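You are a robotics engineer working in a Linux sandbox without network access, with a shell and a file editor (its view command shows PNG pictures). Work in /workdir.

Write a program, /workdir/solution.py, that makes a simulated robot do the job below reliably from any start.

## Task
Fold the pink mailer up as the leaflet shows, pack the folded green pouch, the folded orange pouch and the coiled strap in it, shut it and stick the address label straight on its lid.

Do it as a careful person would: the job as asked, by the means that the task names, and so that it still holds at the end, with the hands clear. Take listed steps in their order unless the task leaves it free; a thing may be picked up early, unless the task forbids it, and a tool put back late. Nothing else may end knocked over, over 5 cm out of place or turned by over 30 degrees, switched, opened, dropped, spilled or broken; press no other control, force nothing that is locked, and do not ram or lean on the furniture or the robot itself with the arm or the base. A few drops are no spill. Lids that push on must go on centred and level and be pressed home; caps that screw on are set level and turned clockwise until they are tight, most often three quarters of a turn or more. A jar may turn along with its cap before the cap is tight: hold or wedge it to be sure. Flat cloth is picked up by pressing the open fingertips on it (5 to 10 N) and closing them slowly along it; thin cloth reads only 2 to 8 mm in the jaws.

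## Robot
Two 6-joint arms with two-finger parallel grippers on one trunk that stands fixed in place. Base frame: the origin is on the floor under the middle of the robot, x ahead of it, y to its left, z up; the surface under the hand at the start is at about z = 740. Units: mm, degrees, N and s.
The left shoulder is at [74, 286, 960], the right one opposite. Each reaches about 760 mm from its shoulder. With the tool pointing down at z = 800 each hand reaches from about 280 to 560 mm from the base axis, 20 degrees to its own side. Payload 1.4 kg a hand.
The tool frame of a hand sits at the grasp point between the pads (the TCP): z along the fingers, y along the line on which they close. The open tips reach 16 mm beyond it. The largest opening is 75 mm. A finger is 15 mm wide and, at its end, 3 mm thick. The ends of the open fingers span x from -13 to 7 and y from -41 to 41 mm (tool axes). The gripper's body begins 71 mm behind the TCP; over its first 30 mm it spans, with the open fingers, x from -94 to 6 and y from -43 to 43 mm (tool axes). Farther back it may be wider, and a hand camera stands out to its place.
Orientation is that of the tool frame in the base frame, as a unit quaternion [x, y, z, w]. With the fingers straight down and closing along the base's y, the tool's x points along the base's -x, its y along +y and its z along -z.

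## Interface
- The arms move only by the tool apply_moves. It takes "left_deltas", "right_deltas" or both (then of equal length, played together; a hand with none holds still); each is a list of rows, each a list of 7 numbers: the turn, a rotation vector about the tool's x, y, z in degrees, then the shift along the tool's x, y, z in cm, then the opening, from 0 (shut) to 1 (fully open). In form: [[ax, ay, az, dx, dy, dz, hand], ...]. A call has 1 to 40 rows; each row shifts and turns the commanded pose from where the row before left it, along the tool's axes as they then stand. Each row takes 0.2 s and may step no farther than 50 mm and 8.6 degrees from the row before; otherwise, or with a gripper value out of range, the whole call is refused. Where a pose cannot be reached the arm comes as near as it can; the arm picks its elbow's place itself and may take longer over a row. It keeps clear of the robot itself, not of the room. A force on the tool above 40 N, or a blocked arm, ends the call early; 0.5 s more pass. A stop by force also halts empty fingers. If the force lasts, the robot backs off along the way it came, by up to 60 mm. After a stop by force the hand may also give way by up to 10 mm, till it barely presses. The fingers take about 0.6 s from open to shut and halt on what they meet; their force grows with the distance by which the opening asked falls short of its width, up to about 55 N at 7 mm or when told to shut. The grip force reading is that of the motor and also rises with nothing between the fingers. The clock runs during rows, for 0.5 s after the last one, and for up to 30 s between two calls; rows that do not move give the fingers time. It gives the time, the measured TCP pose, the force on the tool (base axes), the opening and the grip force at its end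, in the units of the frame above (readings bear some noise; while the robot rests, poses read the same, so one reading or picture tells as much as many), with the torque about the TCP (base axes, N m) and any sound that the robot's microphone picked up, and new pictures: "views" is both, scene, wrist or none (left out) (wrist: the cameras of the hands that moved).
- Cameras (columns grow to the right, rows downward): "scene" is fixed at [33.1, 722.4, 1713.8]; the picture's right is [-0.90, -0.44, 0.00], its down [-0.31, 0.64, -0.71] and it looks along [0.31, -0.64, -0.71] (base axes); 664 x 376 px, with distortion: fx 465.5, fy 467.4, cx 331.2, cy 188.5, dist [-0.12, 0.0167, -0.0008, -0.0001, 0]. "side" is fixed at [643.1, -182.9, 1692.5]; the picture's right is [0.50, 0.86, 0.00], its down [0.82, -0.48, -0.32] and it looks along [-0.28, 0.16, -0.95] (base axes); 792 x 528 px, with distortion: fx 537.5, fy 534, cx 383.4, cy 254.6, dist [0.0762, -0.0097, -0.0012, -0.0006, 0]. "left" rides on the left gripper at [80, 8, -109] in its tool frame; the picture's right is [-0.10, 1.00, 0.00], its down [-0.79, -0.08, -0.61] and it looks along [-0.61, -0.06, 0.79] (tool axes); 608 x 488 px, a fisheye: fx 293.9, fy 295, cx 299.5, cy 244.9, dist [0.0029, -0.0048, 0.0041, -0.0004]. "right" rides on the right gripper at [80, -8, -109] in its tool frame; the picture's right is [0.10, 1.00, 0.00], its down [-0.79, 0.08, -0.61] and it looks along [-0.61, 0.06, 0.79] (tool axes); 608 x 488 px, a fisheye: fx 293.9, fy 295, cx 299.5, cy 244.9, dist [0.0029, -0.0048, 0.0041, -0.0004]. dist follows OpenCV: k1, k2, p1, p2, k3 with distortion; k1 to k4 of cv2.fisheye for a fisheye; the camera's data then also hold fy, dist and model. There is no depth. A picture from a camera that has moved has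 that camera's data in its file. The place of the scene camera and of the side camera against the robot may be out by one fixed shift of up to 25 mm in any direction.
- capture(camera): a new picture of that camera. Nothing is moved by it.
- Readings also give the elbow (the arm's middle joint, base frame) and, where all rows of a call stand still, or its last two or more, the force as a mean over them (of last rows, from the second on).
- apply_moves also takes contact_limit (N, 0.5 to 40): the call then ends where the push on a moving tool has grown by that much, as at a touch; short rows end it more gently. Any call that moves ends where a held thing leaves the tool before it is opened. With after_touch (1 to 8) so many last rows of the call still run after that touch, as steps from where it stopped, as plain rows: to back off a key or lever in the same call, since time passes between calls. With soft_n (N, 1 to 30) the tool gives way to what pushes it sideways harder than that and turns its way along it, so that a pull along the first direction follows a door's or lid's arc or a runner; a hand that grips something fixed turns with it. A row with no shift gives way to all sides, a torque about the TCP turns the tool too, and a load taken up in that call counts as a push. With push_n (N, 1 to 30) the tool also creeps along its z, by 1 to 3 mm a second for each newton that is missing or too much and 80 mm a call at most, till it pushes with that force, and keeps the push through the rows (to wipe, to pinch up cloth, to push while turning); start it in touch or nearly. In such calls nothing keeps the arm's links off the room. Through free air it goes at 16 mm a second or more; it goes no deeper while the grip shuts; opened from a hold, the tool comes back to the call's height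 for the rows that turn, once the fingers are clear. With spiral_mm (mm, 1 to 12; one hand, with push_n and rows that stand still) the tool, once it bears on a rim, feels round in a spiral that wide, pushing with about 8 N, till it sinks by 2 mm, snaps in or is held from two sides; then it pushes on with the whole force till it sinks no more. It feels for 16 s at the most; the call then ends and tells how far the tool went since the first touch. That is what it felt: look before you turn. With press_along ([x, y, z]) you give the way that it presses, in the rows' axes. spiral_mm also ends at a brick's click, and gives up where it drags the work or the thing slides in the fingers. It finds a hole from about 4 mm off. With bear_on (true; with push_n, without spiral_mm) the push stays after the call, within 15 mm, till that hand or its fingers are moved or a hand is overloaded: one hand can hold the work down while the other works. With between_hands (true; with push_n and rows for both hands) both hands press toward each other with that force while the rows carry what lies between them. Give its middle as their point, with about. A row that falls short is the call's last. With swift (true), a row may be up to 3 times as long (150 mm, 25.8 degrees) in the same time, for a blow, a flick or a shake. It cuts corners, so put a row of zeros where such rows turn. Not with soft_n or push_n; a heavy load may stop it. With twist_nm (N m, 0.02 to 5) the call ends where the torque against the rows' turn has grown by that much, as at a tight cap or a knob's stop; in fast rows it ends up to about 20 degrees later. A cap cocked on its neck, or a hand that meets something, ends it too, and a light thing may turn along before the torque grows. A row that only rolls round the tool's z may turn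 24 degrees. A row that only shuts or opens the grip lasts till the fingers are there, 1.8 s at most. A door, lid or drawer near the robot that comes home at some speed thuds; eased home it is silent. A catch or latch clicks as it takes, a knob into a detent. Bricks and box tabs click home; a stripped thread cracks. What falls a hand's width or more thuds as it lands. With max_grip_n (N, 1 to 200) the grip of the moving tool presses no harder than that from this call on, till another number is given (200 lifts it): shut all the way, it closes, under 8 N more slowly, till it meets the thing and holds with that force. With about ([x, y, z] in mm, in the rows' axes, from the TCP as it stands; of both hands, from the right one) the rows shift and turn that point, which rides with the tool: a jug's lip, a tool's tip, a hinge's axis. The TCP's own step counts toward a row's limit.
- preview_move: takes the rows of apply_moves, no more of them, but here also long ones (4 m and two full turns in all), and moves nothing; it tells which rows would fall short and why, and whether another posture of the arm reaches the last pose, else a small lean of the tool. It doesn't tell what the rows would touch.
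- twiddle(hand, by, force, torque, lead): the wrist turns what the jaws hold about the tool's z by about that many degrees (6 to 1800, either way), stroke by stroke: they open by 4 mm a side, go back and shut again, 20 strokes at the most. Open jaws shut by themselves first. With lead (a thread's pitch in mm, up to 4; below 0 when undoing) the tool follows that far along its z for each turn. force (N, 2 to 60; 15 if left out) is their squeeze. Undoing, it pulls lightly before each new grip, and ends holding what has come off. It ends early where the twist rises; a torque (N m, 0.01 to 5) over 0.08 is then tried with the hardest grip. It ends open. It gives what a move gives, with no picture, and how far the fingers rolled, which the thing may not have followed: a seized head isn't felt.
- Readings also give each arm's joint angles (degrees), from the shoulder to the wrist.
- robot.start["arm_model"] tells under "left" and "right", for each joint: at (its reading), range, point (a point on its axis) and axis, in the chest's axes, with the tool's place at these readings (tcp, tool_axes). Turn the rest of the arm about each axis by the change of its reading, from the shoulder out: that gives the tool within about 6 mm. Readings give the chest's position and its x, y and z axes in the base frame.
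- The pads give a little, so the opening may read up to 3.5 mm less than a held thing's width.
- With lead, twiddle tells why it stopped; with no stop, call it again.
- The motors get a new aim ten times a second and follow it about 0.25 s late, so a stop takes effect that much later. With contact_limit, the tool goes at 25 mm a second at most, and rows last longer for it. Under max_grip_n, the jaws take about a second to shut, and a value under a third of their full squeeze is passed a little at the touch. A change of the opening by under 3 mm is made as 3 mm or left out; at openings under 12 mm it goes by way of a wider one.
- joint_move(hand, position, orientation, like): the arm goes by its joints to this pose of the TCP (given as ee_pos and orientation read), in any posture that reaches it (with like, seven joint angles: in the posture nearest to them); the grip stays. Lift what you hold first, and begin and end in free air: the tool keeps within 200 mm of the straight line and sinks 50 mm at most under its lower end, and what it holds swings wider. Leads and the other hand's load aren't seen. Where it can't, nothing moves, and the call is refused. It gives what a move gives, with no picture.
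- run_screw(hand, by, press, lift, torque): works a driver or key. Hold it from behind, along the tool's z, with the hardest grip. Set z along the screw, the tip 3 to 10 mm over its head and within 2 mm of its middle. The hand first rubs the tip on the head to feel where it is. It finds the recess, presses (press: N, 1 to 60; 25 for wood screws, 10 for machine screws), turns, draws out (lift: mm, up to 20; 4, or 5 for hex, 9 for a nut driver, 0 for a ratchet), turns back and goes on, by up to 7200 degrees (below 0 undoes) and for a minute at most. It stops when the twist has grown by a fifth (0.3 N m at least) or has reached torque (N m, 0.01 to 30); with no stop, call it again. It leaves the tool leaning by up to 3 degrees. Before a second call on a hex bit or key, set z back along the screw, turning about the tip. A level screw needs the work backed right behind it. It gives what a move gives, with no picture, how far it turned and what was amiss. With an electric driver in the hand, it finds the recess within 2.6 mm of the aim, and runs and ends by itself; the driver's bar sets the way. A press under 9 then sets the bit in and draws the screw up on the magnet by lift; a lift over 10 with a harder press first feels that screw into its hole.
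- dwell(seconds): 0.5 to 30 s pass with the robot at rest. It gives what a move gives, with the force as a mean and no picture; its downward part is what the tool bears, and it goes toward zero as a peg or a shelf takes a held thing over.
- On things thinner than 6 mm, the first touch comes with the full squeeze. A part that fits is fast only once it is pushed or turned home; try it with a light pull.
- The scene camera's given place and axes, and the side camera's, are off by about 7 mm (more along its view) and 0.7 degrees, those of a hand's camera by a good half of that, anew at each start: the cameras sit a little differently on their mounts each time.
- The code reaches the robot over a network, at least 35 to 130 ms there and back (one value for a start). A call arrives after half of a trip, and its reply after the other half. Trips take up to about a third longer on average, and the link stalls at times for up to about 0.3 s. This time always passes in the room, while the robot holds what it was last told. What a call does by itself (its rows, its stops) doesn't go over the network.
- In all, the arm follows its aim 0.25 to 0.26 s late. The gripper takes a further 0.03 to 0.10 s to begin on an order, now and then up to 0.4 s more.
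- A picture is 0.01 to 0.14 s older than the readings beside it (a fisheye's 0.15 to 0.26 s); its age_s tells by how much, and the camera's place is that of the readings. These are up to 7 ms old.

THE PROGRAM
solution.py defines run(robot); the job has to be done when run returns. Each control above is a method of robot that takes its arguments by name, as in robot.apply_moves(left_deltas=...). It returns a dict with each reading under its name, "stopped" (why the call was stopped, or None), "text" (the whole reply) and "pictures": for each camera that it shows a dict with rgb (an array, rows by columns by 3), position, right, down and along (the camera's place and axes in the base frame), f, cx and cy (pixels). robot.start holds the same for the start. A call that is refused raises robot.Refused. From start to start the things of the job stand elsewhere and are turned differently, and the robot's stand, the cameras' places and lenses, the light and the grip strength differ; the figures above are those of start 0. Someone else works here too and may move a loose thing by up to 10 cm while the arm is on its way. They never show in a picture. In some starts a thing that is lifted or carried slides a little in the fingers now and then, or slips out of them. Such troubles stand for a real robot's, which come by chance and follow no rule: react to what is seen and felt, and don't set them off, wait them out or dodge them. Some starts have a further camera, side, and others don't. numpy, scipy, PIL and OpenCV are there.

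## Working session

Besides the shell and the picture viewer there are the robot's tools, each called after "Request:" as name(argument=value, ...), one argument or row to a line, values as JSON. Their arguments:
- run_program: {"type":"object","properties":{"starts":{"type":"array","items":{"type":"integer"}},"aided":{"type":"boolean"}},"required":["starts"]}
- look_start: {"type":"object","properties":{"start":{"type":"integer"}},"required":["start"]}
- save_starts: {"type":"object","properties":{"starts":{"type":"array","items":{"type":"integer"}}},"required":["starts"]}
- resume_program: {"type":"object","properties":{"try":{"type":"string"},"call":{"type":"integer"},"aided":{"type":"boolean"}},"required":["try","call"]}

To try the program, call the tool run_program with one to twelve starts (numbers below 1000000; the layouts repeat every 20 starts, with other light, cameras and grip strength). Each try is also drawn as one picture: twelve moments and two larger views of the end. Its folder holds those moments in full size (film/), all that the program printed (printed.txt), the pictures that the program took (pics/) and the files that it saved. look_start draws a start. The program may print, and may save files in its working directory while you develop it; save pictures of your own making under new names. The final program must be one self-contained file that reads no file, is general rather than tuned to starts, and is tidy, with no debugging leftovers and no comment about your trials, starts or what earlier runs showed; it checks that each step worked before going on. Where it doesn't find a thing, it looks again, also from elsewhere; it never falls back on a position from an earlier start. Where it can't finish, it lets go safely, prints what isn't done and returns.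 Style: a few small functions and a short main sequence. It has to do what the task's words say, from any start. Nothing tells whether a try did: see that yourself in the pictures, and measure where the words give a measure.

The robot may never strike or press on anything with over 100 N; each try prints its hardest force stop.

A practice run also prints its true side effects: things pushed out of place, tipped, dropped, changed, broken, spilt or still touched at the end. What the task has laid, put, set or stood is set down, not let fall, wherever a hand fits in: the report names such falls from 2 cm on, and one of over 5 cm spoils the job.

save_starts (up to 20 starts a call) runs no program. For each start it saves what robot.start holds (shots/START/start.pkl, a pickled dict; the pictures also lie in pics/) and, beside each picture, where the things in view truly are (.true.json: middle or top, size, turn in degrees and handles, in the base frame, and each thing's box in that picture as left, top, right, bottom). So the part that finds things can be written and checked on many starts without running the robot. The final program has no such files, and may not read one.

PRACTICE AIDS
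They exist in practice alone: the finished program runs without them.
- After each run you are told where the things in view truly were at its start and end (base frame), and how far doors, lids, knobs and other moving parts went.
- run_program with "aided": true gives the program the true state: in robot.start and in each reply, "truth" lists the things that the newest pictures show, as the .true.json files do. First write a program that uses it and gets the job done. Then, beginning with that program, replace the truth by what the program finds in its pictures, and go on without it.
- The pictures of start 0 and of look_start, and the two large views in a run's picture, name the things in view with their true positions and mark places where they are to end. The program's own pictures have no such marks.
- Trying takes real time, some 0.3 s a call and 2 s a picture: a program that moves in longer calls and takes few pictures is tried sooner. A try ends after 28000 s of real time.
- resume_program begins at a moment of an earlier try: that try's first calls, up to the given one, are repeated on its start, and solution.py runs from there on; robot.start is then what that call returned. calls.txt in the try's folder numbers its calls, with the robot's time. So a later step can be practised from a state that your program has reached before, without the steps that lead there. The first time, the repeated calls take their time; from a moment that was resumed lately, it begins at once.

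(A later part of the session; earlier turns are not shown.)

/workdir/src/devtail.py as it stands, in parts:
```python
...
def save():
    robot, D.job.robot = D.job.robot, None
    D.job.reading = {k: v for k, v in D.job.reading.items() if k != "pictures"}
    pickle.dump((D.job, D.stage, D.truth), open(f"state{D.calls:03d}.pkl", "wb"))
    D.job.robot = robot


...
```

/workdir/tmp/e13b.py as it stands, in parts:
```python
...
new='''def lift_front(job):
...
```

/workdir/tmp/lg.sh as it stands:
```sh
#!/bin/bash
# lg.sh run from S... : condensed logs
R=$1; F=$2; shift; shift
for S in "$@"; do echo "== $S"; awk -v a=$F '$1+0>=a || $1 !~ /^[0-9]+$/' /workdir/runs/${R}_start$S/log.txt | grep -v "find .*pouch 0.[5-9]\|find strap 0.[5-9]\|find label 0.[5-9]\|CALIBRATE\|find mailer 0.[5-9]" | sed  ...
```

```bash
cd /workdir && python3 -c "
from PIL import Image
a=Image.open('runs/086_start7/v359_scene.jpg');b=Image.open('runs/086_start7/v359_side.jpg')
W=Image.new('RGB',(a.width+b.width,max(a.height,b.height)));W.paste(a,(0,0));W.paste(b,(a.width,0));W.save('tmp/o.png')"; awk '$1>=355' runs/086_start7/trace.txt | cut -c1-220; cat runs/086_start7/calls.txt | sed -n 355,366p | cut -c1-200
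```

```text
fit 144 0.99 (371,57,-68)
fit 174 0.96 (368,62,-71)
fit 153 0.99 (377,57,-71)
fit 185 0.99 (371,55,-71)
fit 181 0.99 (371,55,-68)
fit 136 0.99 (373,64,-72)
fit 170 0.97 (381,66,-72)
fit 158 0.98 (369,56,-72)
fit 106 0.87 (372,74,-72)
fit 210 0.98 (378,82,-72)
fit 139 1.0 (371,55,-68)
fine green pouch 0.58 (604,-173,157) err(7,-18,0)
fine orange pouch 0.62 (431,-254,169) err(1,-13,3)
fine strap 0.38 (678,-48,0) err(21,7,-79)
fine label 0.68 (545,415,-106) err(-12,-25,2)
find orange pouch 0.68 (432,-251,163) err(1,-16,-3)
fine orange pouch 0.73 (433,-253,167) err(-0,-15,1)
find orange pouch 0.70 (414,-324,-148) err(-11,-11,7)
fine orange pouch 0.74 (415,-325,-152) err(-11,-10,3)
find green pouch 0.75 (607,-174,163) err(4,-18,6)
fine green pouch 0.74 (607,-172,160) err(4,-20,3)
find green pouch 0.74 (522,-354,17) err(-14,-15,176)
fine green pouch 0.72 (522,-355,21) err(-14,-14,-180)
find strap 0.63 (669,-51,0) err(16,15,-79)
fine strap 0.58 (667,-52,0) err(15,17,-79)
find strap 0.62 (468,-450,-170) err(12,11,118)
fine strap 0.60 (468,-452,-170) err(10,10,118)
fit 194 0.97 (364,87,-69)
fit 201 0.96 (341,30,-89)
fit 200 0.96 (335,10,-89)
fit 152 1.0 (335,10,-89)
fit 136 1.0 (335,4,-89)
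fit 153 1.0 (335,10,-89)
fit 158 0.99 (335,10,-89)
fit 158 0.99 (335,10,-89)
fit 146 0.99 (335,10,-89)
fit 138 0.95 (335,10,-89)
fit 151 0.98 (335,10,-89)
fit 109 0.97 (335,10,-89)
fit 145 0.97 (335,10,-89)
fit 148 0.99 (335,10,-89)
fit 207 0.98 (335,12,-89)
fit 194 0.93 (336,9,-89)
fit 202 0.98 (336,20,-83)
fit 142 0.97 (337,19,-83)
fit 143 0.97 (393,19,-90)
fit 130 0.91 (406,16,-93)
fit 166 0.91 (410,19,-95)
fit 172 0.93 (411,21,-95)
fit 135 0.86 (408,20,-95)
fit 157 0.93 (408,20,-95)
fit 166 0.95 (411,20,-95)
fit 168 0.96 (410,18,-95)
fit 183 0.87 (410,18,-95)
355  583   > roll_side:1700>hold:1282 | r [ 48 -19  0] e[ 4 -3 -2] 1d F[ 2 -0 24] g0.0 | 
356  586   > true_up_walls:1590>travel:744 | l [-194  32 144] e[ 1 1 -1] 1d F[ 1 -5 0] g0.0 | Linn=15 Ltop=1
357  588   > true_up_walls:1591 | l [-121 121  91] e[ -1 -1 -18] 2d F[-0 -8 1] g0.0 | back=70
357   588  TROUBLE the finger did not get behind the lid
361  591   > let_go:827 | l [-160 115  85] e[ 3 -4 -33] 1d F[ 2 -11 -3] g0.0 | back=72 box=(416, 6, -98, 0)
362  593   > let_go:829 | l [-163 134 126] e[ -0 15 -32] 13d F[ 4 -22 -5] g0.0 | 
363   594 .. let_go:831 ['stopped in row 2 (left hand): the force on the tool passed its limit at 40 N (the readings are from after the stop); the commanded pose is now the measured one']
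363  594   > let_go:831 | l [-167 127 103] e[ 26  8 -55] 13d F[-0 0 -1] g0.0 | box=(417, 6, -98, 0)
367  597   > let_go:827 | l [-204 135 116] e[ -2 12 -22] 8d F[ 2 -10 -4] g0.0 | Rinn=14
368  598   > let_go:829 | l [-204 128 104] e[ -2  6 -44] 4d F[ 6 -26 -6] g0.0 | 
369  600   > rest:798>travel:744 | l [-167 -83 142] e[1 3 2] 0d F[-1 3 -0] g0.0 | 
371  603   > let_go:827 | r [ 47 -29 50] e[-0 2 -2] 0d F[-2 1 -1] g0.0 | 
372  605   > let_go:829 | r [ 49 -31 123] e[ 2 -1 -4] 1d F[ 2 -2 0] g0.0 | 
373  607   > rest:798>travel:744 | r [179 -54 139] e[-2 0 -1] 0d F[-2 1 1] g0.0 | 
373   607 END cpu 13 (410,18,-95) err(-11,-9,3)
355 583.0 s apply_moves
356 585.5 s apply_moves
357 588.1 s apply_moves
358 588.1 s capture
359 588.2 s capture
360 589.0 s joint_move
361 591.2 s apply_moves
362 592.8 s apply_moves
363 593.8 s apply_moves
364 593.8 s capture
365 593.9 s capture
366 594.7 s joint_move
```

View /workdir/tmp/o.png

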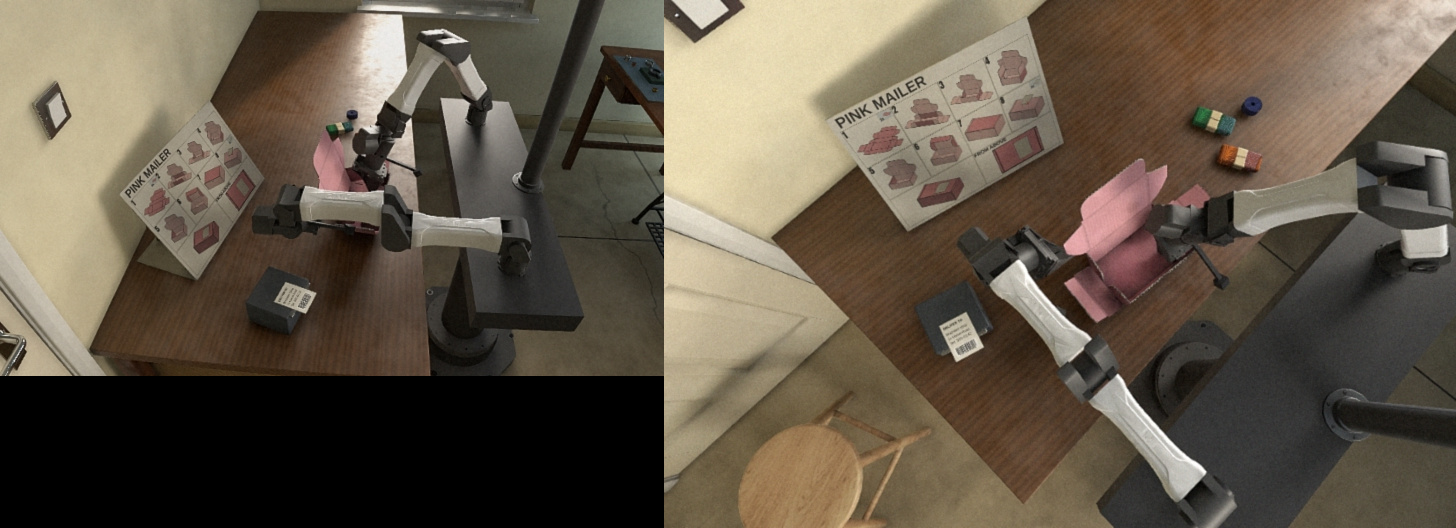

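```bash
cd /workdir && sed -n '/^class Arm/,$p' src/a_base.py; grep -n "LEAST_ELBOW" src/[a-f]_*.py
```

```text
class Arm:
    """One arm's kinematics, its errors as far as they are known, and what it was last told."""

    def __init__(self, start, side):
        self.side, self.name = side, "right" if side == RIGHT else "left"
        model = start["arm_model"][self.name]
        chest = pose(np.array(start["chest axes"]).T, start["chest position"])
        self.zero, self.limits = np.array(model["at"])[JOINTS], np.array(model["range"])[JOINTS]
        self.limits[2, 0] = LEAST_ELBOW
        self.points = place(chest, np.array(model["point"])[JOINTS])
        self.axes = np.array([unit(chest[:3, :3] @ model["axis"][j]) for j in JOINTS])
        self.tool = self.command = read_pose(start, self.name)
        self.mount = self.camera = inv(self.tool) @ camera_pose(start["pictures"][self.name])
        self.errors = ERROR_MEAN
        self.joints = self.zero
        self.gap = min(75.0, start[self.name + "_finger_gap"])
        self.goal = Way(self.true_pose(), self.gap, NO_LOAD)

    def forward(self, q):
        """The tool's pose, and a point on each joint's axis with its direction."""
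        T, points, axes = np.eye(4), [], []
        for point, axis, angle in zip(self.points, self.axes, q - self.zero):
            points.append(place(T, point))
            axes.append(T[:3, :3] @ axis)
            T = T @ hinge(point, axis, angle)
        return T @ self.tool, np.array(points), np.array(axes)

    def inverse(self, T, q=None):
        """Joint angles for a pose, and how far they stay from their limits (below 0: out of reach)."""
        if q is None:
            wrist = place(T, (-44, 0, -166)) - self.points[0]
            q = np.array([self.side * np.degrees(np.arctan2(wrist[1], wrist[0])), 30, 90, 50, 90, 0])
            q[5] = self.side * rotvec(self.forward(q)[0][:3, :3].T @ T[:3, :3])[2]
        weight = np.array([1, 1, 1, 3, 3, 3.0])
        for _ in range(25):
            now, points, axes = self.forward(q)
            error = np.r_[T[:3, 3] - now[:3, 3], rotvec(T[:3, :3] @ now[:3, :3].T)] * weight
            if np.abs(error).max() < 0.05:
                break
            J = np.vstack([np.radians(np.cross(axes, now[:3, 3] - points)).T, axes.T]) * weight[:, None]
            step = np.linalg.solve(J.T @ J + 0.05 * np.eye(6), J.T @ error)
            if q[2] < LEAST_ELBOW - 7 and step[2] < 0:
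                J[:, 2] = 0
                step = np.linalg.solve(J.T @ J + 0.05 * np.eye(6), J.T @ error)
            q = q + step * min(1, 20 / np.abs(step).max())
            q[2] = max(q[2], LEAST_ELBOW - 8)
        margin = np.minimum(q - self.limits[:, 0], self.limits[:, 1] - q).min()
        return q, margin if np.abs(error).max() < 1 else -99

    def weight_torques(self, q):
        T, points, axes = self.forward(q)
        centres = np.vstack([(points[1:4] + points[2:5]) / 2, points[5], place(T, (-40, 0, -100))])
        levers = np.array([LINK_MASS[j:] @ (centres[j:] - points[j + 1]) for j in range(5)]) / 1000
        return np.r_[0, (axes[1:] * np.cross(levers, -9.81 * Z)).sum(1)]

    @staticmethod
    def base_error(errors):
        centre = pose(p=(350, 0, TABLE))
        return centre @ nudge(errors[12:18]) @ inv(centre)

    def true_pose(self, q=None, errors=None, torques=None):
        """Where the tool really is when the joints read q."""
        q = self.joints if q is None else q
        errors = self.errors if errors is None else errors
        torques = self.weight_torques(q) if torques is None else torques
        bent = q + errors[:6] + np.r_[0, errors[18:]] * torques
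        return self.base_error(errors) @ self.forward(bent)[0] @ nudge(errors[6:12])

    def joints_for(self, way, q):
        """The joint angles to ask for, so that the soft arm is at the way point and bears its load."""
        bent = self.inverse(inv(self.base_error(self.errors)) @ way.pose @ inv(nudge(self.errors[6:12])), q)[0]
        q = bent - self.errors[:6]
        q = q - np.r_[0, self.errors[18:]] * self.weight_torques(q)
        if way.load.any():
            _, points, axes = self.forward(bent)
            levers = np.cross(axes, way.pose[:3, 3] - points)
            give = GIVE * (levers @ way.load[:3] / 1000 + axes @ way.load[3:])
            shift, turn = np.linalg.norm(np.radians(give) @ levers), np.linalg.norm(give @ axes)
            q = q + give / max(1, np.abs(give).max() / 12.8, shift / 120, turn / 26)
        return q

    def nearest(self, q):
        """The pose of these joint angles; beyond their limits, the most like it with the fingertips in place."""
        want, (low, high) = self.forward(q)[0], (self.limits + (1.5, -1.5)).T
        free, q = (low < q) & (q < high), np.clip(q, low, high)
        for _ in range(0 if free.all() else 5):
            now, points, axes = self.forward(q)
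            error = np.r_[place(want, TIP) - place(now, TIP), 0.3 * rotvec(want[:3, :3] @ now[:3, :3].T)]
            J = np.vstack([np.radians(np.cross(axes, place(now, TIP) - points)).T, 0.3 * axes.T]) * free
            q = np.clip(q + np.linalg.solve(J.T @ J + 0.02 * np.eye(6), J.T @ error), low, high)
        return self.forward(q)[0]

    def reaches(self, way, margin=8, elbow=33):
        """Whether the hand can take this way point, clear of the trunk and with the elbow bent."""
        x, _, z = place(way.pose, np.vstack(hand_parts(way.gap))).T
        q, room = self.inverse(way.pose)
        return (x > np.where(z < 855, 168, 125)).all() and room > margin and q[2] > elbow

    def solids(self, gap):
        """Convex parts of the hand, the wrist and the forearm, where they are now."""
        T = self.true_pose()
        _, points, _ = self.forward(self.joints)
        cube = np.array(block((-1, 1), (-1, 1), (-1, 1)))
        links = [np.vstack([a + 42 * cube, b + 42 * cube])
                 for a, b in ((points[2], points[3]), (points[3], place(T, (-44, 0, -175))))]
        return links + [place(T, part) for part in hand_parts(gap)]

src/a_base.py:191:LEAST_ELBOW = 15.0
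src/a_base.py:234:        self.limits[2, 0] = LEAST_ELBOW
src/a_base.py:267:            if q[2] < LEAST_ELBOW - 7 and step[2] < 0:
src/a_base.py:271:            q[2] = max(q[2], LEAST_ELBOW - 8)
```

```bash
cd /workdir && cat src/f_close.py
```

```text
# ---------------------------------------------------------------- the lid

def lid_frame(lid):
    return hinge(np.r_[0, LID_HINGE], X, lid)


def lid_point(lid, radius, off=0):
    """(v, z) of a point on the lid, this far from its hinge and off its outer face."""
    return LID_HINGE + radius * polar(lid + 90) + off * polar(lid)


def tuck_point(lid, tuck, radius, off):
    return lid_point(lid, LID_LENGTH) + radius * polar(lid + tuck + 90) + off * polar(lid + tuck)


def fold_wing(job, s):
    def at(angle, off=5, force=0, radius=38):
        c, n = polar(angle)
        radial, onward = np.array([c, -n, 0]), np.array([-n, -c, 0])
        point = place(lid_frame(job.angles["lid"] + c * force * 4), np.r_[85, LID_HINGE] + 54 * Z + radius * radial - off * onward)
        along = slant(np.interp(angle, (0, 150), (52, 56)), np.interp(angle, (-20, 0, 70, 160), (0, 8, 45, 85)))
        return job.way(s, point, along, force=force * onward)
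    grab(job, -s)
    job.travel(s, at(90, 90, radius=60))
    job.go(s, at(0, 26, radius=95), at(0, 24))
    job.push(s, [at(a, 5, min(2.8, a / 8)) for a in range(0, 161, 10)], 70)
    job.wait(2.5, s)
    job.push(s, [at(a) for a in (135, 110, 85, 65)] + [at(60, 30, radius=80)], 90, 1.2)
    job.angles["wing", s] = 93
    ungrab(job, -s)
    job.rest(-s)
    job.look(s, {("wing", s): (0, 110), "lid": (-25, 25)})


def crease_tuck(job):
    """Pinch the tuck and turn it about its crease."""
    def at(tuck, lid, gap=0, moment=0, back=0):
        frame = lid_frame(job.angles["lid"] + lid) @ hinge(np.array([0, 56.6, 171.9]), X, tuck)
        way = job.way(RIGHT, place(frame, (58, 56.6, 203.9 + back)), frame[:3, :3] @ lean(20), OUT, gap, (0, moment / 0.11, 0))
        lever = (place(job.box @ frame, (58, 56.6, 171.9)) - place(way.pose, TIP)) / 1000
        return way._replace(load=way.load + np.r_[0, 0, 0, job.box[:3, 0] * moment + np.cross(lever, way.load[:3])])
    grab(job, LEFT)
    job.travel(RIGHT, job.way(RIGHT, (150, -20, 250), lean(20, 35), OUT, 60))
    job.go(RIGHT, at(45, -15, 60, back=75), at(25, -3, 60, back=45), at(20, 0, 60))
    job.go(RIGHT, *[at(20, 0)] * 5, max_grip_n=15)
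    if job.gap(RIGHT) > 0.8:
        job.push(RIGHT, [at(tuck, lid, moment=0.19) for tuck, lid in ((40, -3), (65, -8), (88, -16), (108, -26))], 100, 1, 30)
        job.wait(2)
        job.push(RIGHT, [at(85, -10, moment=0.08), at(65, -3), at(65, -3, 40), at(65, -3, 40, back=45)], 100, 1, 30)
    else:
        job.go(RIGHT, at(20, 0, 60), at(25, -3, 60, back=45), at(45, -15, 60, back=75))
    job.go(RIGHT, job.way(RIGHT, (140, -50, 230), lean(25, 35), OUT), max_grip_n=200)
    ungrab(job, LEFT)
    job.rest(LEFT)
    job.look(RIGHT, {"tuck": (0, 110), "lid": (-25, 25)})


def nose(job, lid, tuck, force, forward, off=2.5, radius=12, u=10, inward=18, gap=30, tilt=0):
    """The fingertip nearer the robot on the tuck's outer face."""
    R = rot(X, forward)
    return job.way(RIGHT, (u, *tuck_point(lid, tuck, radius, off)), R @ lean(inward), R @ OUT, gap,
                   -force * np.r_[0, polar(tilt)[::-1]], -Y)


def felt_tuck(job, radius):
    """The tuck's angle, from how near to the lid's hinge the fingertip on it has come."""
    angles = np.arange(60, 175)
    reach = [np.linalg.norm(tuck_point(0, a, radius, 3.5) - LID_HINGE) for a in angles]
    return angles[np.argmin(np.abs(reach - np.linalg.norm(job.tip(RIGHT)[1:] - LID_HINGE)))]


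def bend_tuck(job):
    """Press the tuck far over, harder and harder, so that it springs back to square with the lid."""
    def at(lid, tuck, force, off=3.5, radius=40):
        lid += lean_back
        return nose(job, lid, tuck, force, np.interp(lid + tuck, (60, 150), (25, 62)), off, radius, 35, 22, 0, max(90 - lid - tuck, -22))
    start, lean_back = job.angles["tuck"], job.angles["lid"] + 4
    grab(job, LEFT)
    job.travel(RIGHT, job.way(RIGHT, (140, -40, 235), lean(25, 35), OUT))
    job.go(RIGHT, at(-4, start, 0, 30, 50), at(-4, start, 0, 12))
    job.push(RIGHT, [at(np.interp(a, (58, 80, 100, 150), (-4, 5, 3, -10)), a, min(4.6, (a - start) * 0.09))
                     for a in np.linspace(start, 150, 11)])
    for force in np.arange(5.5, 12):
        job.push(RIGHT, [at(-10, 152, force)] * 4)
        if felt_tuck(job, 40) > 146:
            break
    if felt_tuck(job, 40) > 128:
        job.done.add("tuck")
    job.wait(1.5)
    job.push(RIGHT, [at(-6, 130, 1), at(-4, 105, 0), at(-4, 85, 0), at(-4, 80, 0, 20)], 70)
    job.go(RIGHT, job.way(RIGHT, (140, -40, 215), lean(25, 35), OUT))
    ungrab(job, LEFT)
    job.rest(LEFT)
    job.look(RIGHT, {"tuck": (30, 120), "lid": (-25, 25)})


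def shut_lid(job):
    """Lower the lid with one finger on it and one on the tuck, steer the tuck inside, and press the lid home."""
    def wedge(lid, tuck, on_lid, on_tuck, force, off=2.5):
        a, b = lid_point(lid, LID_LENGTH - on_lid, off), tuck_point(lid, tuck, on_tuck, off)
        R = rot(X, np.degrees(np.arctan2(*(a - b)[::-1])))
        return job.way(RIGHT, (10, *(a + b) / 2), R @ lean(18), R @ OUT, np.linalg.norm(a - b), (0, 0, -force))

    def top(lid, force, forward=-5, off=2.5):
        return job.way(RIGHT, (10, *lid_point(lid, LID_LENGTH - 30, off)), rot(X, forward) @ lean(18), OUT, 50, (0, 0, -force), Y)

    lid, tuck = job.angles["lid"], job.angles["tuck"]
    if lid < 25:
        job.travel(RIGHT, job.way(RIGHT, (130, -10, 215), lean(20, 22), OUT, 30))
        job.go(RIGHT, nose(job, lid, tuck, 0, 22, 18))
        job.go(RIGHT, nose(job, lid, tuck, 0, 22), nose(job, lid + 3, tuck + 4, 5, 21, tilt=14),
               nose(job, max(10, lid + 8), tuck + 10, 5, 17, tilt=10), nose(job, max(20, lid + 10), tuck + 8, 4.3, 11, tilt=3), speed=30)
        job.go(RIGHT, nose(job, max(30, lid + 12), tuck + 5, 3.2, 5), wedge(42, tuck + 3, 20, 20, 2.4), wedge(50, tuck + 3, 20, 20, 2), speed=40)
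    else:
        way = wedge(min(lid, 55), tuck, 34, 34, 0, 6)
        job.travel(RIGHT, withdrawn(way, 60))
        job.go(RIGHT, way, speed=60)
    job.go(RIGHT, wedge(50, tuck, 34, 34, 1, 4), wedge(50, tuck, 36, 36, 1.5), speed=30)
    job.go(RIGHT, wedge(52, 105, 36, 36, 1.8), wedge(54, 118, 36, 36, 1.8), speed=30)
    job.go(RIGHT, wedge(62, 118, 35, 33, 2.2), wedge(69, 114, 35, 29, 2.2), speed=30)
    job.go(RIGHT, wedge(72, 112, 35, 28, 3.2), wedge(77, 106, 33, 21, 3.4), speed=20)
    job.go(RIGHT, top(77, 3.2, 20), top(78, 3.2, 0), speed=20)
    job.go(RIGHT, top(84, 3.5), top(90, 4), speed=20)
    job.go(RIGHT, top(90, 14), speed=30)
    job.wait(1.5)
    job.go(RIGHT, top(90, 0), top(90, 0, off=75))
    job.angles.update(lid=90, tuck=90)
    job.look(RIGHT, {"lid": (0, 92), "tuck": (30, 120)})


def close_mailer(job):
    """Fold the wings and the tuck in, and shut the lid."""
    for s in (LEFT, RIGHT):
        until(job, "fold a wing", lambda: job.angles["wing", s] > 78, fold_wing, s)
    until(job, "move the tray up", lambda: job.box[0, 3] > 402, drag, flat(422, job.box[1, 3], -90))
    until(job, "crease the tuck", lambda: job.angles["tuck"] > 35, crease_tuck)
    until(job, "fold the tuck", lambda: "tuck" in job.done and job.angles["tuck"] > 64, bend_tuck)
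    until(job, "shut the lid", lambda: job.angles["lid"] > 85, shut_lid, tries=4)
    job.angles.update({"lid": 90, "tuck": 90, ("wing", RIGHT): 90, ("wing", LEFT): 90})
    job.fixed.update(CREASES)


# ---------------------------------------------------------------- the label

LABEL_PLACE = flat(19, 0, 0, 0)
LID_TOP = 63.0
Pinch = namedtuple("Pinch", "camera pitch turn")


def label_way(job, frame, pinch, v, z, gap=0):
    """The left hand at the near end of a label, one finger over it and one under."""
    R = rot(X, -pinch.pitch) @ rot(Z, pinch.turn)
    return job.way(LEFT, (0, v, z), R @ Y, R @ (pinch.camera * X), gap, frame=frame)


def press_way(job, u, v, z, force=0, box=None):
    return job.way(RIGHT, (u, v, z), lean(35, -5), OUT, force=(0, 0, -force), frame=box)


def plan_label(job):
    """A pinch that reaches the label on its feeder, and a pose of the mailer in which it reaches the lid."""
    left, right = job.arms[LEFT], job.arms[RIGHT]
    pinches = [Pinch(*p) for p in block((1, -1), (32, 37, 42), (0, 10, -10, 20, -20))]
    pinches = [p for p in pinches if all(left.reaches(label_way(job, job.things["label"], p, v, z), 4) for v, z in ((-29, 75), (-50, 100)))]
    moves = block((0, 20, 40, 60, 80), (0, -8, -16, -24, -32, -40, 8, 16))

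    def cost(option):
        pinch, (ahead, turn) = option
        return (pinch.pitch - 32) / 4 + abs(pinch.turn) / 4 + ahead / 30 + abs(turn) / 8 + (ahead > 0 or turn != 0)

    for pinch, (ahead, turn) in sorted(itertools.product(pinches, moves), key=cost):
        box = job.box @ flat(0, ahead + abs(turn) * 1.2, turn, 0)
        if (job.table.intrusion([(-110, 130, -60, 80)], box) == 0 and right.reaches(press_way(job, 25, 35, LID_TOP, box=box), 6)
                and all(left.reaches(label_way(job, box @ LABEL_PLACE, pinch, v, z), 7) for v, z in ((-15, 115), (-27, 68), (-50, 72)))):
            return pinch, box
    raise Trouble("the label cannot be brought to the lid")


def push_mailer(job):
    """Push the shut mailer by its front wall with both hands, to where the label can be laid on it."""
    box = plan_label(job)[1]

    def both(*steps):
        return {s: [job.way(s, (78, v, z), lean(24, 18), OUT, frame=frame) for v, z, frame in steps] for s in job.arms}

    job.move(both((-78, 105, job.box), (-76, 28, job.box)))
    job.move(both(*[(-60, 28, blend(job.box, box, t)) for t in np.linspace(0, 1, 4)], (-57, 28, box)), 50, 15)
    job.box = box
    job.move(both((-76, 30, box), (-78, 105, box)))
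    job.rest(LEFT)
    job.look(RIGHT)


def see_label(job):
    """Measure the label on its feeder from close above."""
    for _ in range(3):
        label = job.things["label"]
        toward = (job.arms[LEFT].points[0] - label[:3, 3]) * (1, 1, 0)
        ways = (job.way(LEFT, (back, 0, 165), lean(leaning), OUT, 75, frame=flat(*label[:2, 3], np.degrees(np.arctan2(toward[1], toward[0])) + 180 + turn))
                for turn in (0, -35, -70) for leaning, back in ((10, 10), (25, 55), (40, 100)))
        way = next((way for way in ways if job.arms[LEFT].reaches(way, 6)), None)
        if way:
            job.travel(LEFT, way, max_grip_n=200)
            score, job.things["label"] = find_exactly("label", [job.view(LEFT)], label, 130)
            if score > 0.4 and apart(label, job.things["label"])[0] < 40:
                return
        if not way or score < 0.4:
            locate(job, "label")
    raise Trouble("the label is not seen clearly")


def take_label(job, pinch):
    """Pinch the end that hangs over the feeder and peel the label off."""
    def at(v, z, gap=0):
        return label_way(job, job.things["label"], pinch, v, z, gap)
    job.travel(LEFT, at(-45, 140, 24))
    job.go(LEFT, at(-52, 82, 24))
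    job.go(LEFT, at(-45, 76, 24), at(-29, 75, 24), speed=40)
    job.go(LEFT, *[at(-29, 75)] * 5, max_grip_n=30)
    job.go(LEFT, at(-31, 90), at(-35, 115), speed=20)
    job.go(LEFT, at(-35, 150), speed=40)


def above_label(job, u):
    return job.way(RIGHT, (u, 60, 160), lean(0, 20), gap=75)


def label_in_hand(job, pinch):
    """How the label hangs in the fingers over the lid, seen by the other hand, against how it should."""
    job.go(RIGHT, above_label(job, 19))
    frame = job.box @ LABEL_PLACE @ pose(rot(X, -pinch.pitch - 4), (0, -15, 125)) @ flat(0, 29, 0, -LOOKS["label"].height)
    score, seen = find("label", [job.view(RIGHT)], frame, 24, 1, np.arange(-30, 31, 1), 1)
    job.go(RIGHT, above_label(job, 170))
    if score < 0.3:
        raise Trouble("the label is not in the fingers")
    return inv(frame) @ seen


def stick_label(job):
    """Lay the label on the lid far end first, hold it there while the fingers let go, and press it on."""
    see_label(job)
    pinch, _ = plan_label(job)
    take_label(job, pinch)
    frame = job.box @ LABEL_PLACE

    def at(v, z, gap=0):
        return label_way(job, frame, pinch, v, z, gap)

    job.travel(RIGHT, above_label(job, 170))
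    job.travel(LEFT, at(-15, 150))
    job.go(LEFT, at(-15, 125))
    slip = label_in_hand(job, pinch)
    frame = frame @ inv(flat(slip[0, 3], np.clip(slip[1, 3], -6, 6), yaw_of(slip), 0))
    job.travel(RIGHT, press_way(job, 130, 40, 110))
    job.go(LEFT, at(-15, 108), speed=60)
    job.go(LEFT, at(-15, 101 + (pinch.pitch - 32)), at(-21, 88), at(-26, 76), at(-27, 68), speed=20)
    job.done.add("label laid")
    job.go(RIGHT, press_way(job, 25, 25, 90), press_way(job, 25, 25, 70))
    job.go(RIGHT, press_way(job, 25, 25, 61), press_way(job, 25, 25, 61, 8), speed=30)
    job.go(LEFT, at(-26, 70, 8), at(-25, 72, 12), at(-25, 72, 12), at(-52, 72, 12), speed=20)
    job.go(LEFT, at(-45, 125, 12))
    job.rest(LEFT)
    for u, v in ((0, 30), (38, 30), (19, 0), (0, -30), (38, -30)):
        job.go(RIGHT, raised(job.arms[RIGHT].goal, 0), raised(job.arms[RIGHT].goal, 12), press_way(job, u, v, 72),
               press_way(job, u, v, 62), press_way(job, u, v, 61, 7), speed=45)
    release(job, RIGHT, 70)
    job.look(RIGHT)


def label_is_on(job):
    """Whether the label is seen lying straight on the lid."""
    if "label laid" not in job.done:
        return False
    job.travel(RIGHT, job.way(RIGHT, (50, 0, 140), lean(15), OUT, 75))
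    plane = job.box @ LABEL_PLACE @ pose(p=(0, 0, LID_TOP - LOOKS["label"].height))
    score, seen = find("label", [job.view(RIGHT)], plane, 30, 1.5, np.arange(-30, 31, 1.5), 1)
    job.rest(RIGHT)
    if score < 0.3 or abs(yaw_of(inv(plane) @ seen)) > 10:
        raise Trouble("the label does not lie straight on the lid")
    return True


def label_mailer(job):
    """Stick the address label on the lid."""
    until(job, "bring the mailer within reach", lambda: apart(plan_label(job)[1], job.box)[0] < 1, push_mailer)
    until(job, "stick the label on", lambda: label_is_on(job), stick_label)


def pack(job):
    """Pack the green pouch, the orange pouch and the strap."""
    for name in ITEMS:
        until(job, f"pack the {name}", lambda: name in job.done, pack_item, name, tries=4)


STAGES = (survey, make_room, fold_walls, fold_sides, pack, close_mailer, label_mailer)


def run(robot):
    cv2.setNumThreads(1)
    job, left = Job(robot), list(STAGES)
    try:
        while left:
            left[0](job)
            left.pop(0)
        print("The mailer is folded, packed, shut and labelled.")
    except Trouble as trouble:
        print(f"Stopped: {trouble}. Not done: {', '.join(stage.__name__.replace('_', ' ') for stage in left)}.")
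        try:
            job.let_go()
        except Trouble as further:
            print(f"The hands could not be drawn back fully: {further}.")
```

```bash
cd /workdir && W=190 bash tmp/lg.sh 086 415 0; W=190 bash tmp/lg.sh 086 500 1 | tail -12
```

```text
== 0
418 690 look (402,-141,-90) err(7,-12,-0) Rtop=90[84]
418 690 PACK_ITEM green pouch
425 700 picked green pouch 0.73 (473,-481,-171) err(-11,-3,-179) (473,-481,-171) (14, 10, 0, 75) 45.5
438 716 look (403,-137,-92) err(3,-9,-2)
438 716 PACK_ITEM orange pouch
444 725 picked orange pouch 0.71 (333,-486,-156) err(10,-2,-2) (333,-486,-156) (14, 10, 0, 75) 45.5
456 739 look (402,-137,-92) err(3,-10,-2)
456 739 PACK_ITEM strap
462 751 picked strap 0.66 (411,-584,172) err(-9,13,77) (411,-584,112) (14, 0, 0, 75) 38.8
474 767 look (402,-138,-92) err(4,-10,-2)
474 767 FOLD_WING -1
488 794 fit 166 0.64 (405,-139,-90)
488 794 look (405,-139,-90) err(4,-8,2) Lwing=93
488 794 FOLD_WING 1
502 822 fit 186 0.7 (408,-139,-90)
502 822 look (408,-139,-90) err(6,-10,-1) Rwing=95[83] Lwing=91
502 822 CREASE_TUCK -> (411,-141,-91) err(8,-10,-2) lid=-4 tuck=59[56]
519 853 BEND_TUCK -> (414,-140,-92) err(6,-9,-2) tuck=81[86]
535 878 SHUT_LID
542 891 .. shut_lid:1848 ['stopped in row 3 (right hand): the held thing left the tool']
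544 894 .. shut_lid:1849 ['stopped in row 4 (right hand): the held thing left the tool']
554 907 fit 96 0.62 (374,-181,-99)
554 907 look (374,-181,-99) err(8,11,-18) lid=26[11] tuck=49[82]
554 907 SHUT_LID
560 918 .. shut_lid:1849 ['stopped in row 4 (right hand): the held thing left the tool']
566 928 .. shut_lid:1854 ['stopped in row 8 (right hand): the held thing left the tool']
570 931 fit 29 0.23 (345,-190,-104)
572 932 fit 86 0.57 (315,-270,-99)
575 934 look (327,-232,-85) err(4,1,7) lid=11 tuck=71[87] Lwing=95[91]
575 934 SHUT_LID
583 948 .. shut_lid:1849 ['stopped in row 4 (right hand): the held thing left the tool']
592 960 look (305,-240,-92) err(8,-12,-0) lid=54 tuck=87 Rwing=95[88]
592 960 SHUT_LID -> (302,-241,-93) err(7,-12,-0) tuck=66
613 986 END cpu 18 (302,-241,-93) err(7,-12,-0) Linn=90[96]

== 1
513 866 look (408,-46,-93) err(12,-3,-3) tuck=91
513 866 SHUT_LID -> (398,-42,-94) err(8,-6,-3) lid=87 tuck=90 Lwing=94[89]
529 892 STICK_LABEL
536 903 .. take_label:1947 ['stopped in row 1 (left hand): the force on the tool passed its limit at 40 N']
536 903 TROUBLE stopped in row 1 (left hand): the force on the tool passed its limit at 40 N
545 916 look (395,-52,-94) err(18,-9,-3)
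545 916 STICK_LABEL -> (398,-39,-93) err(4,-5,-2)
583 985 END cpu 17 (398,-39,-93) err(4,-5,-2)
```

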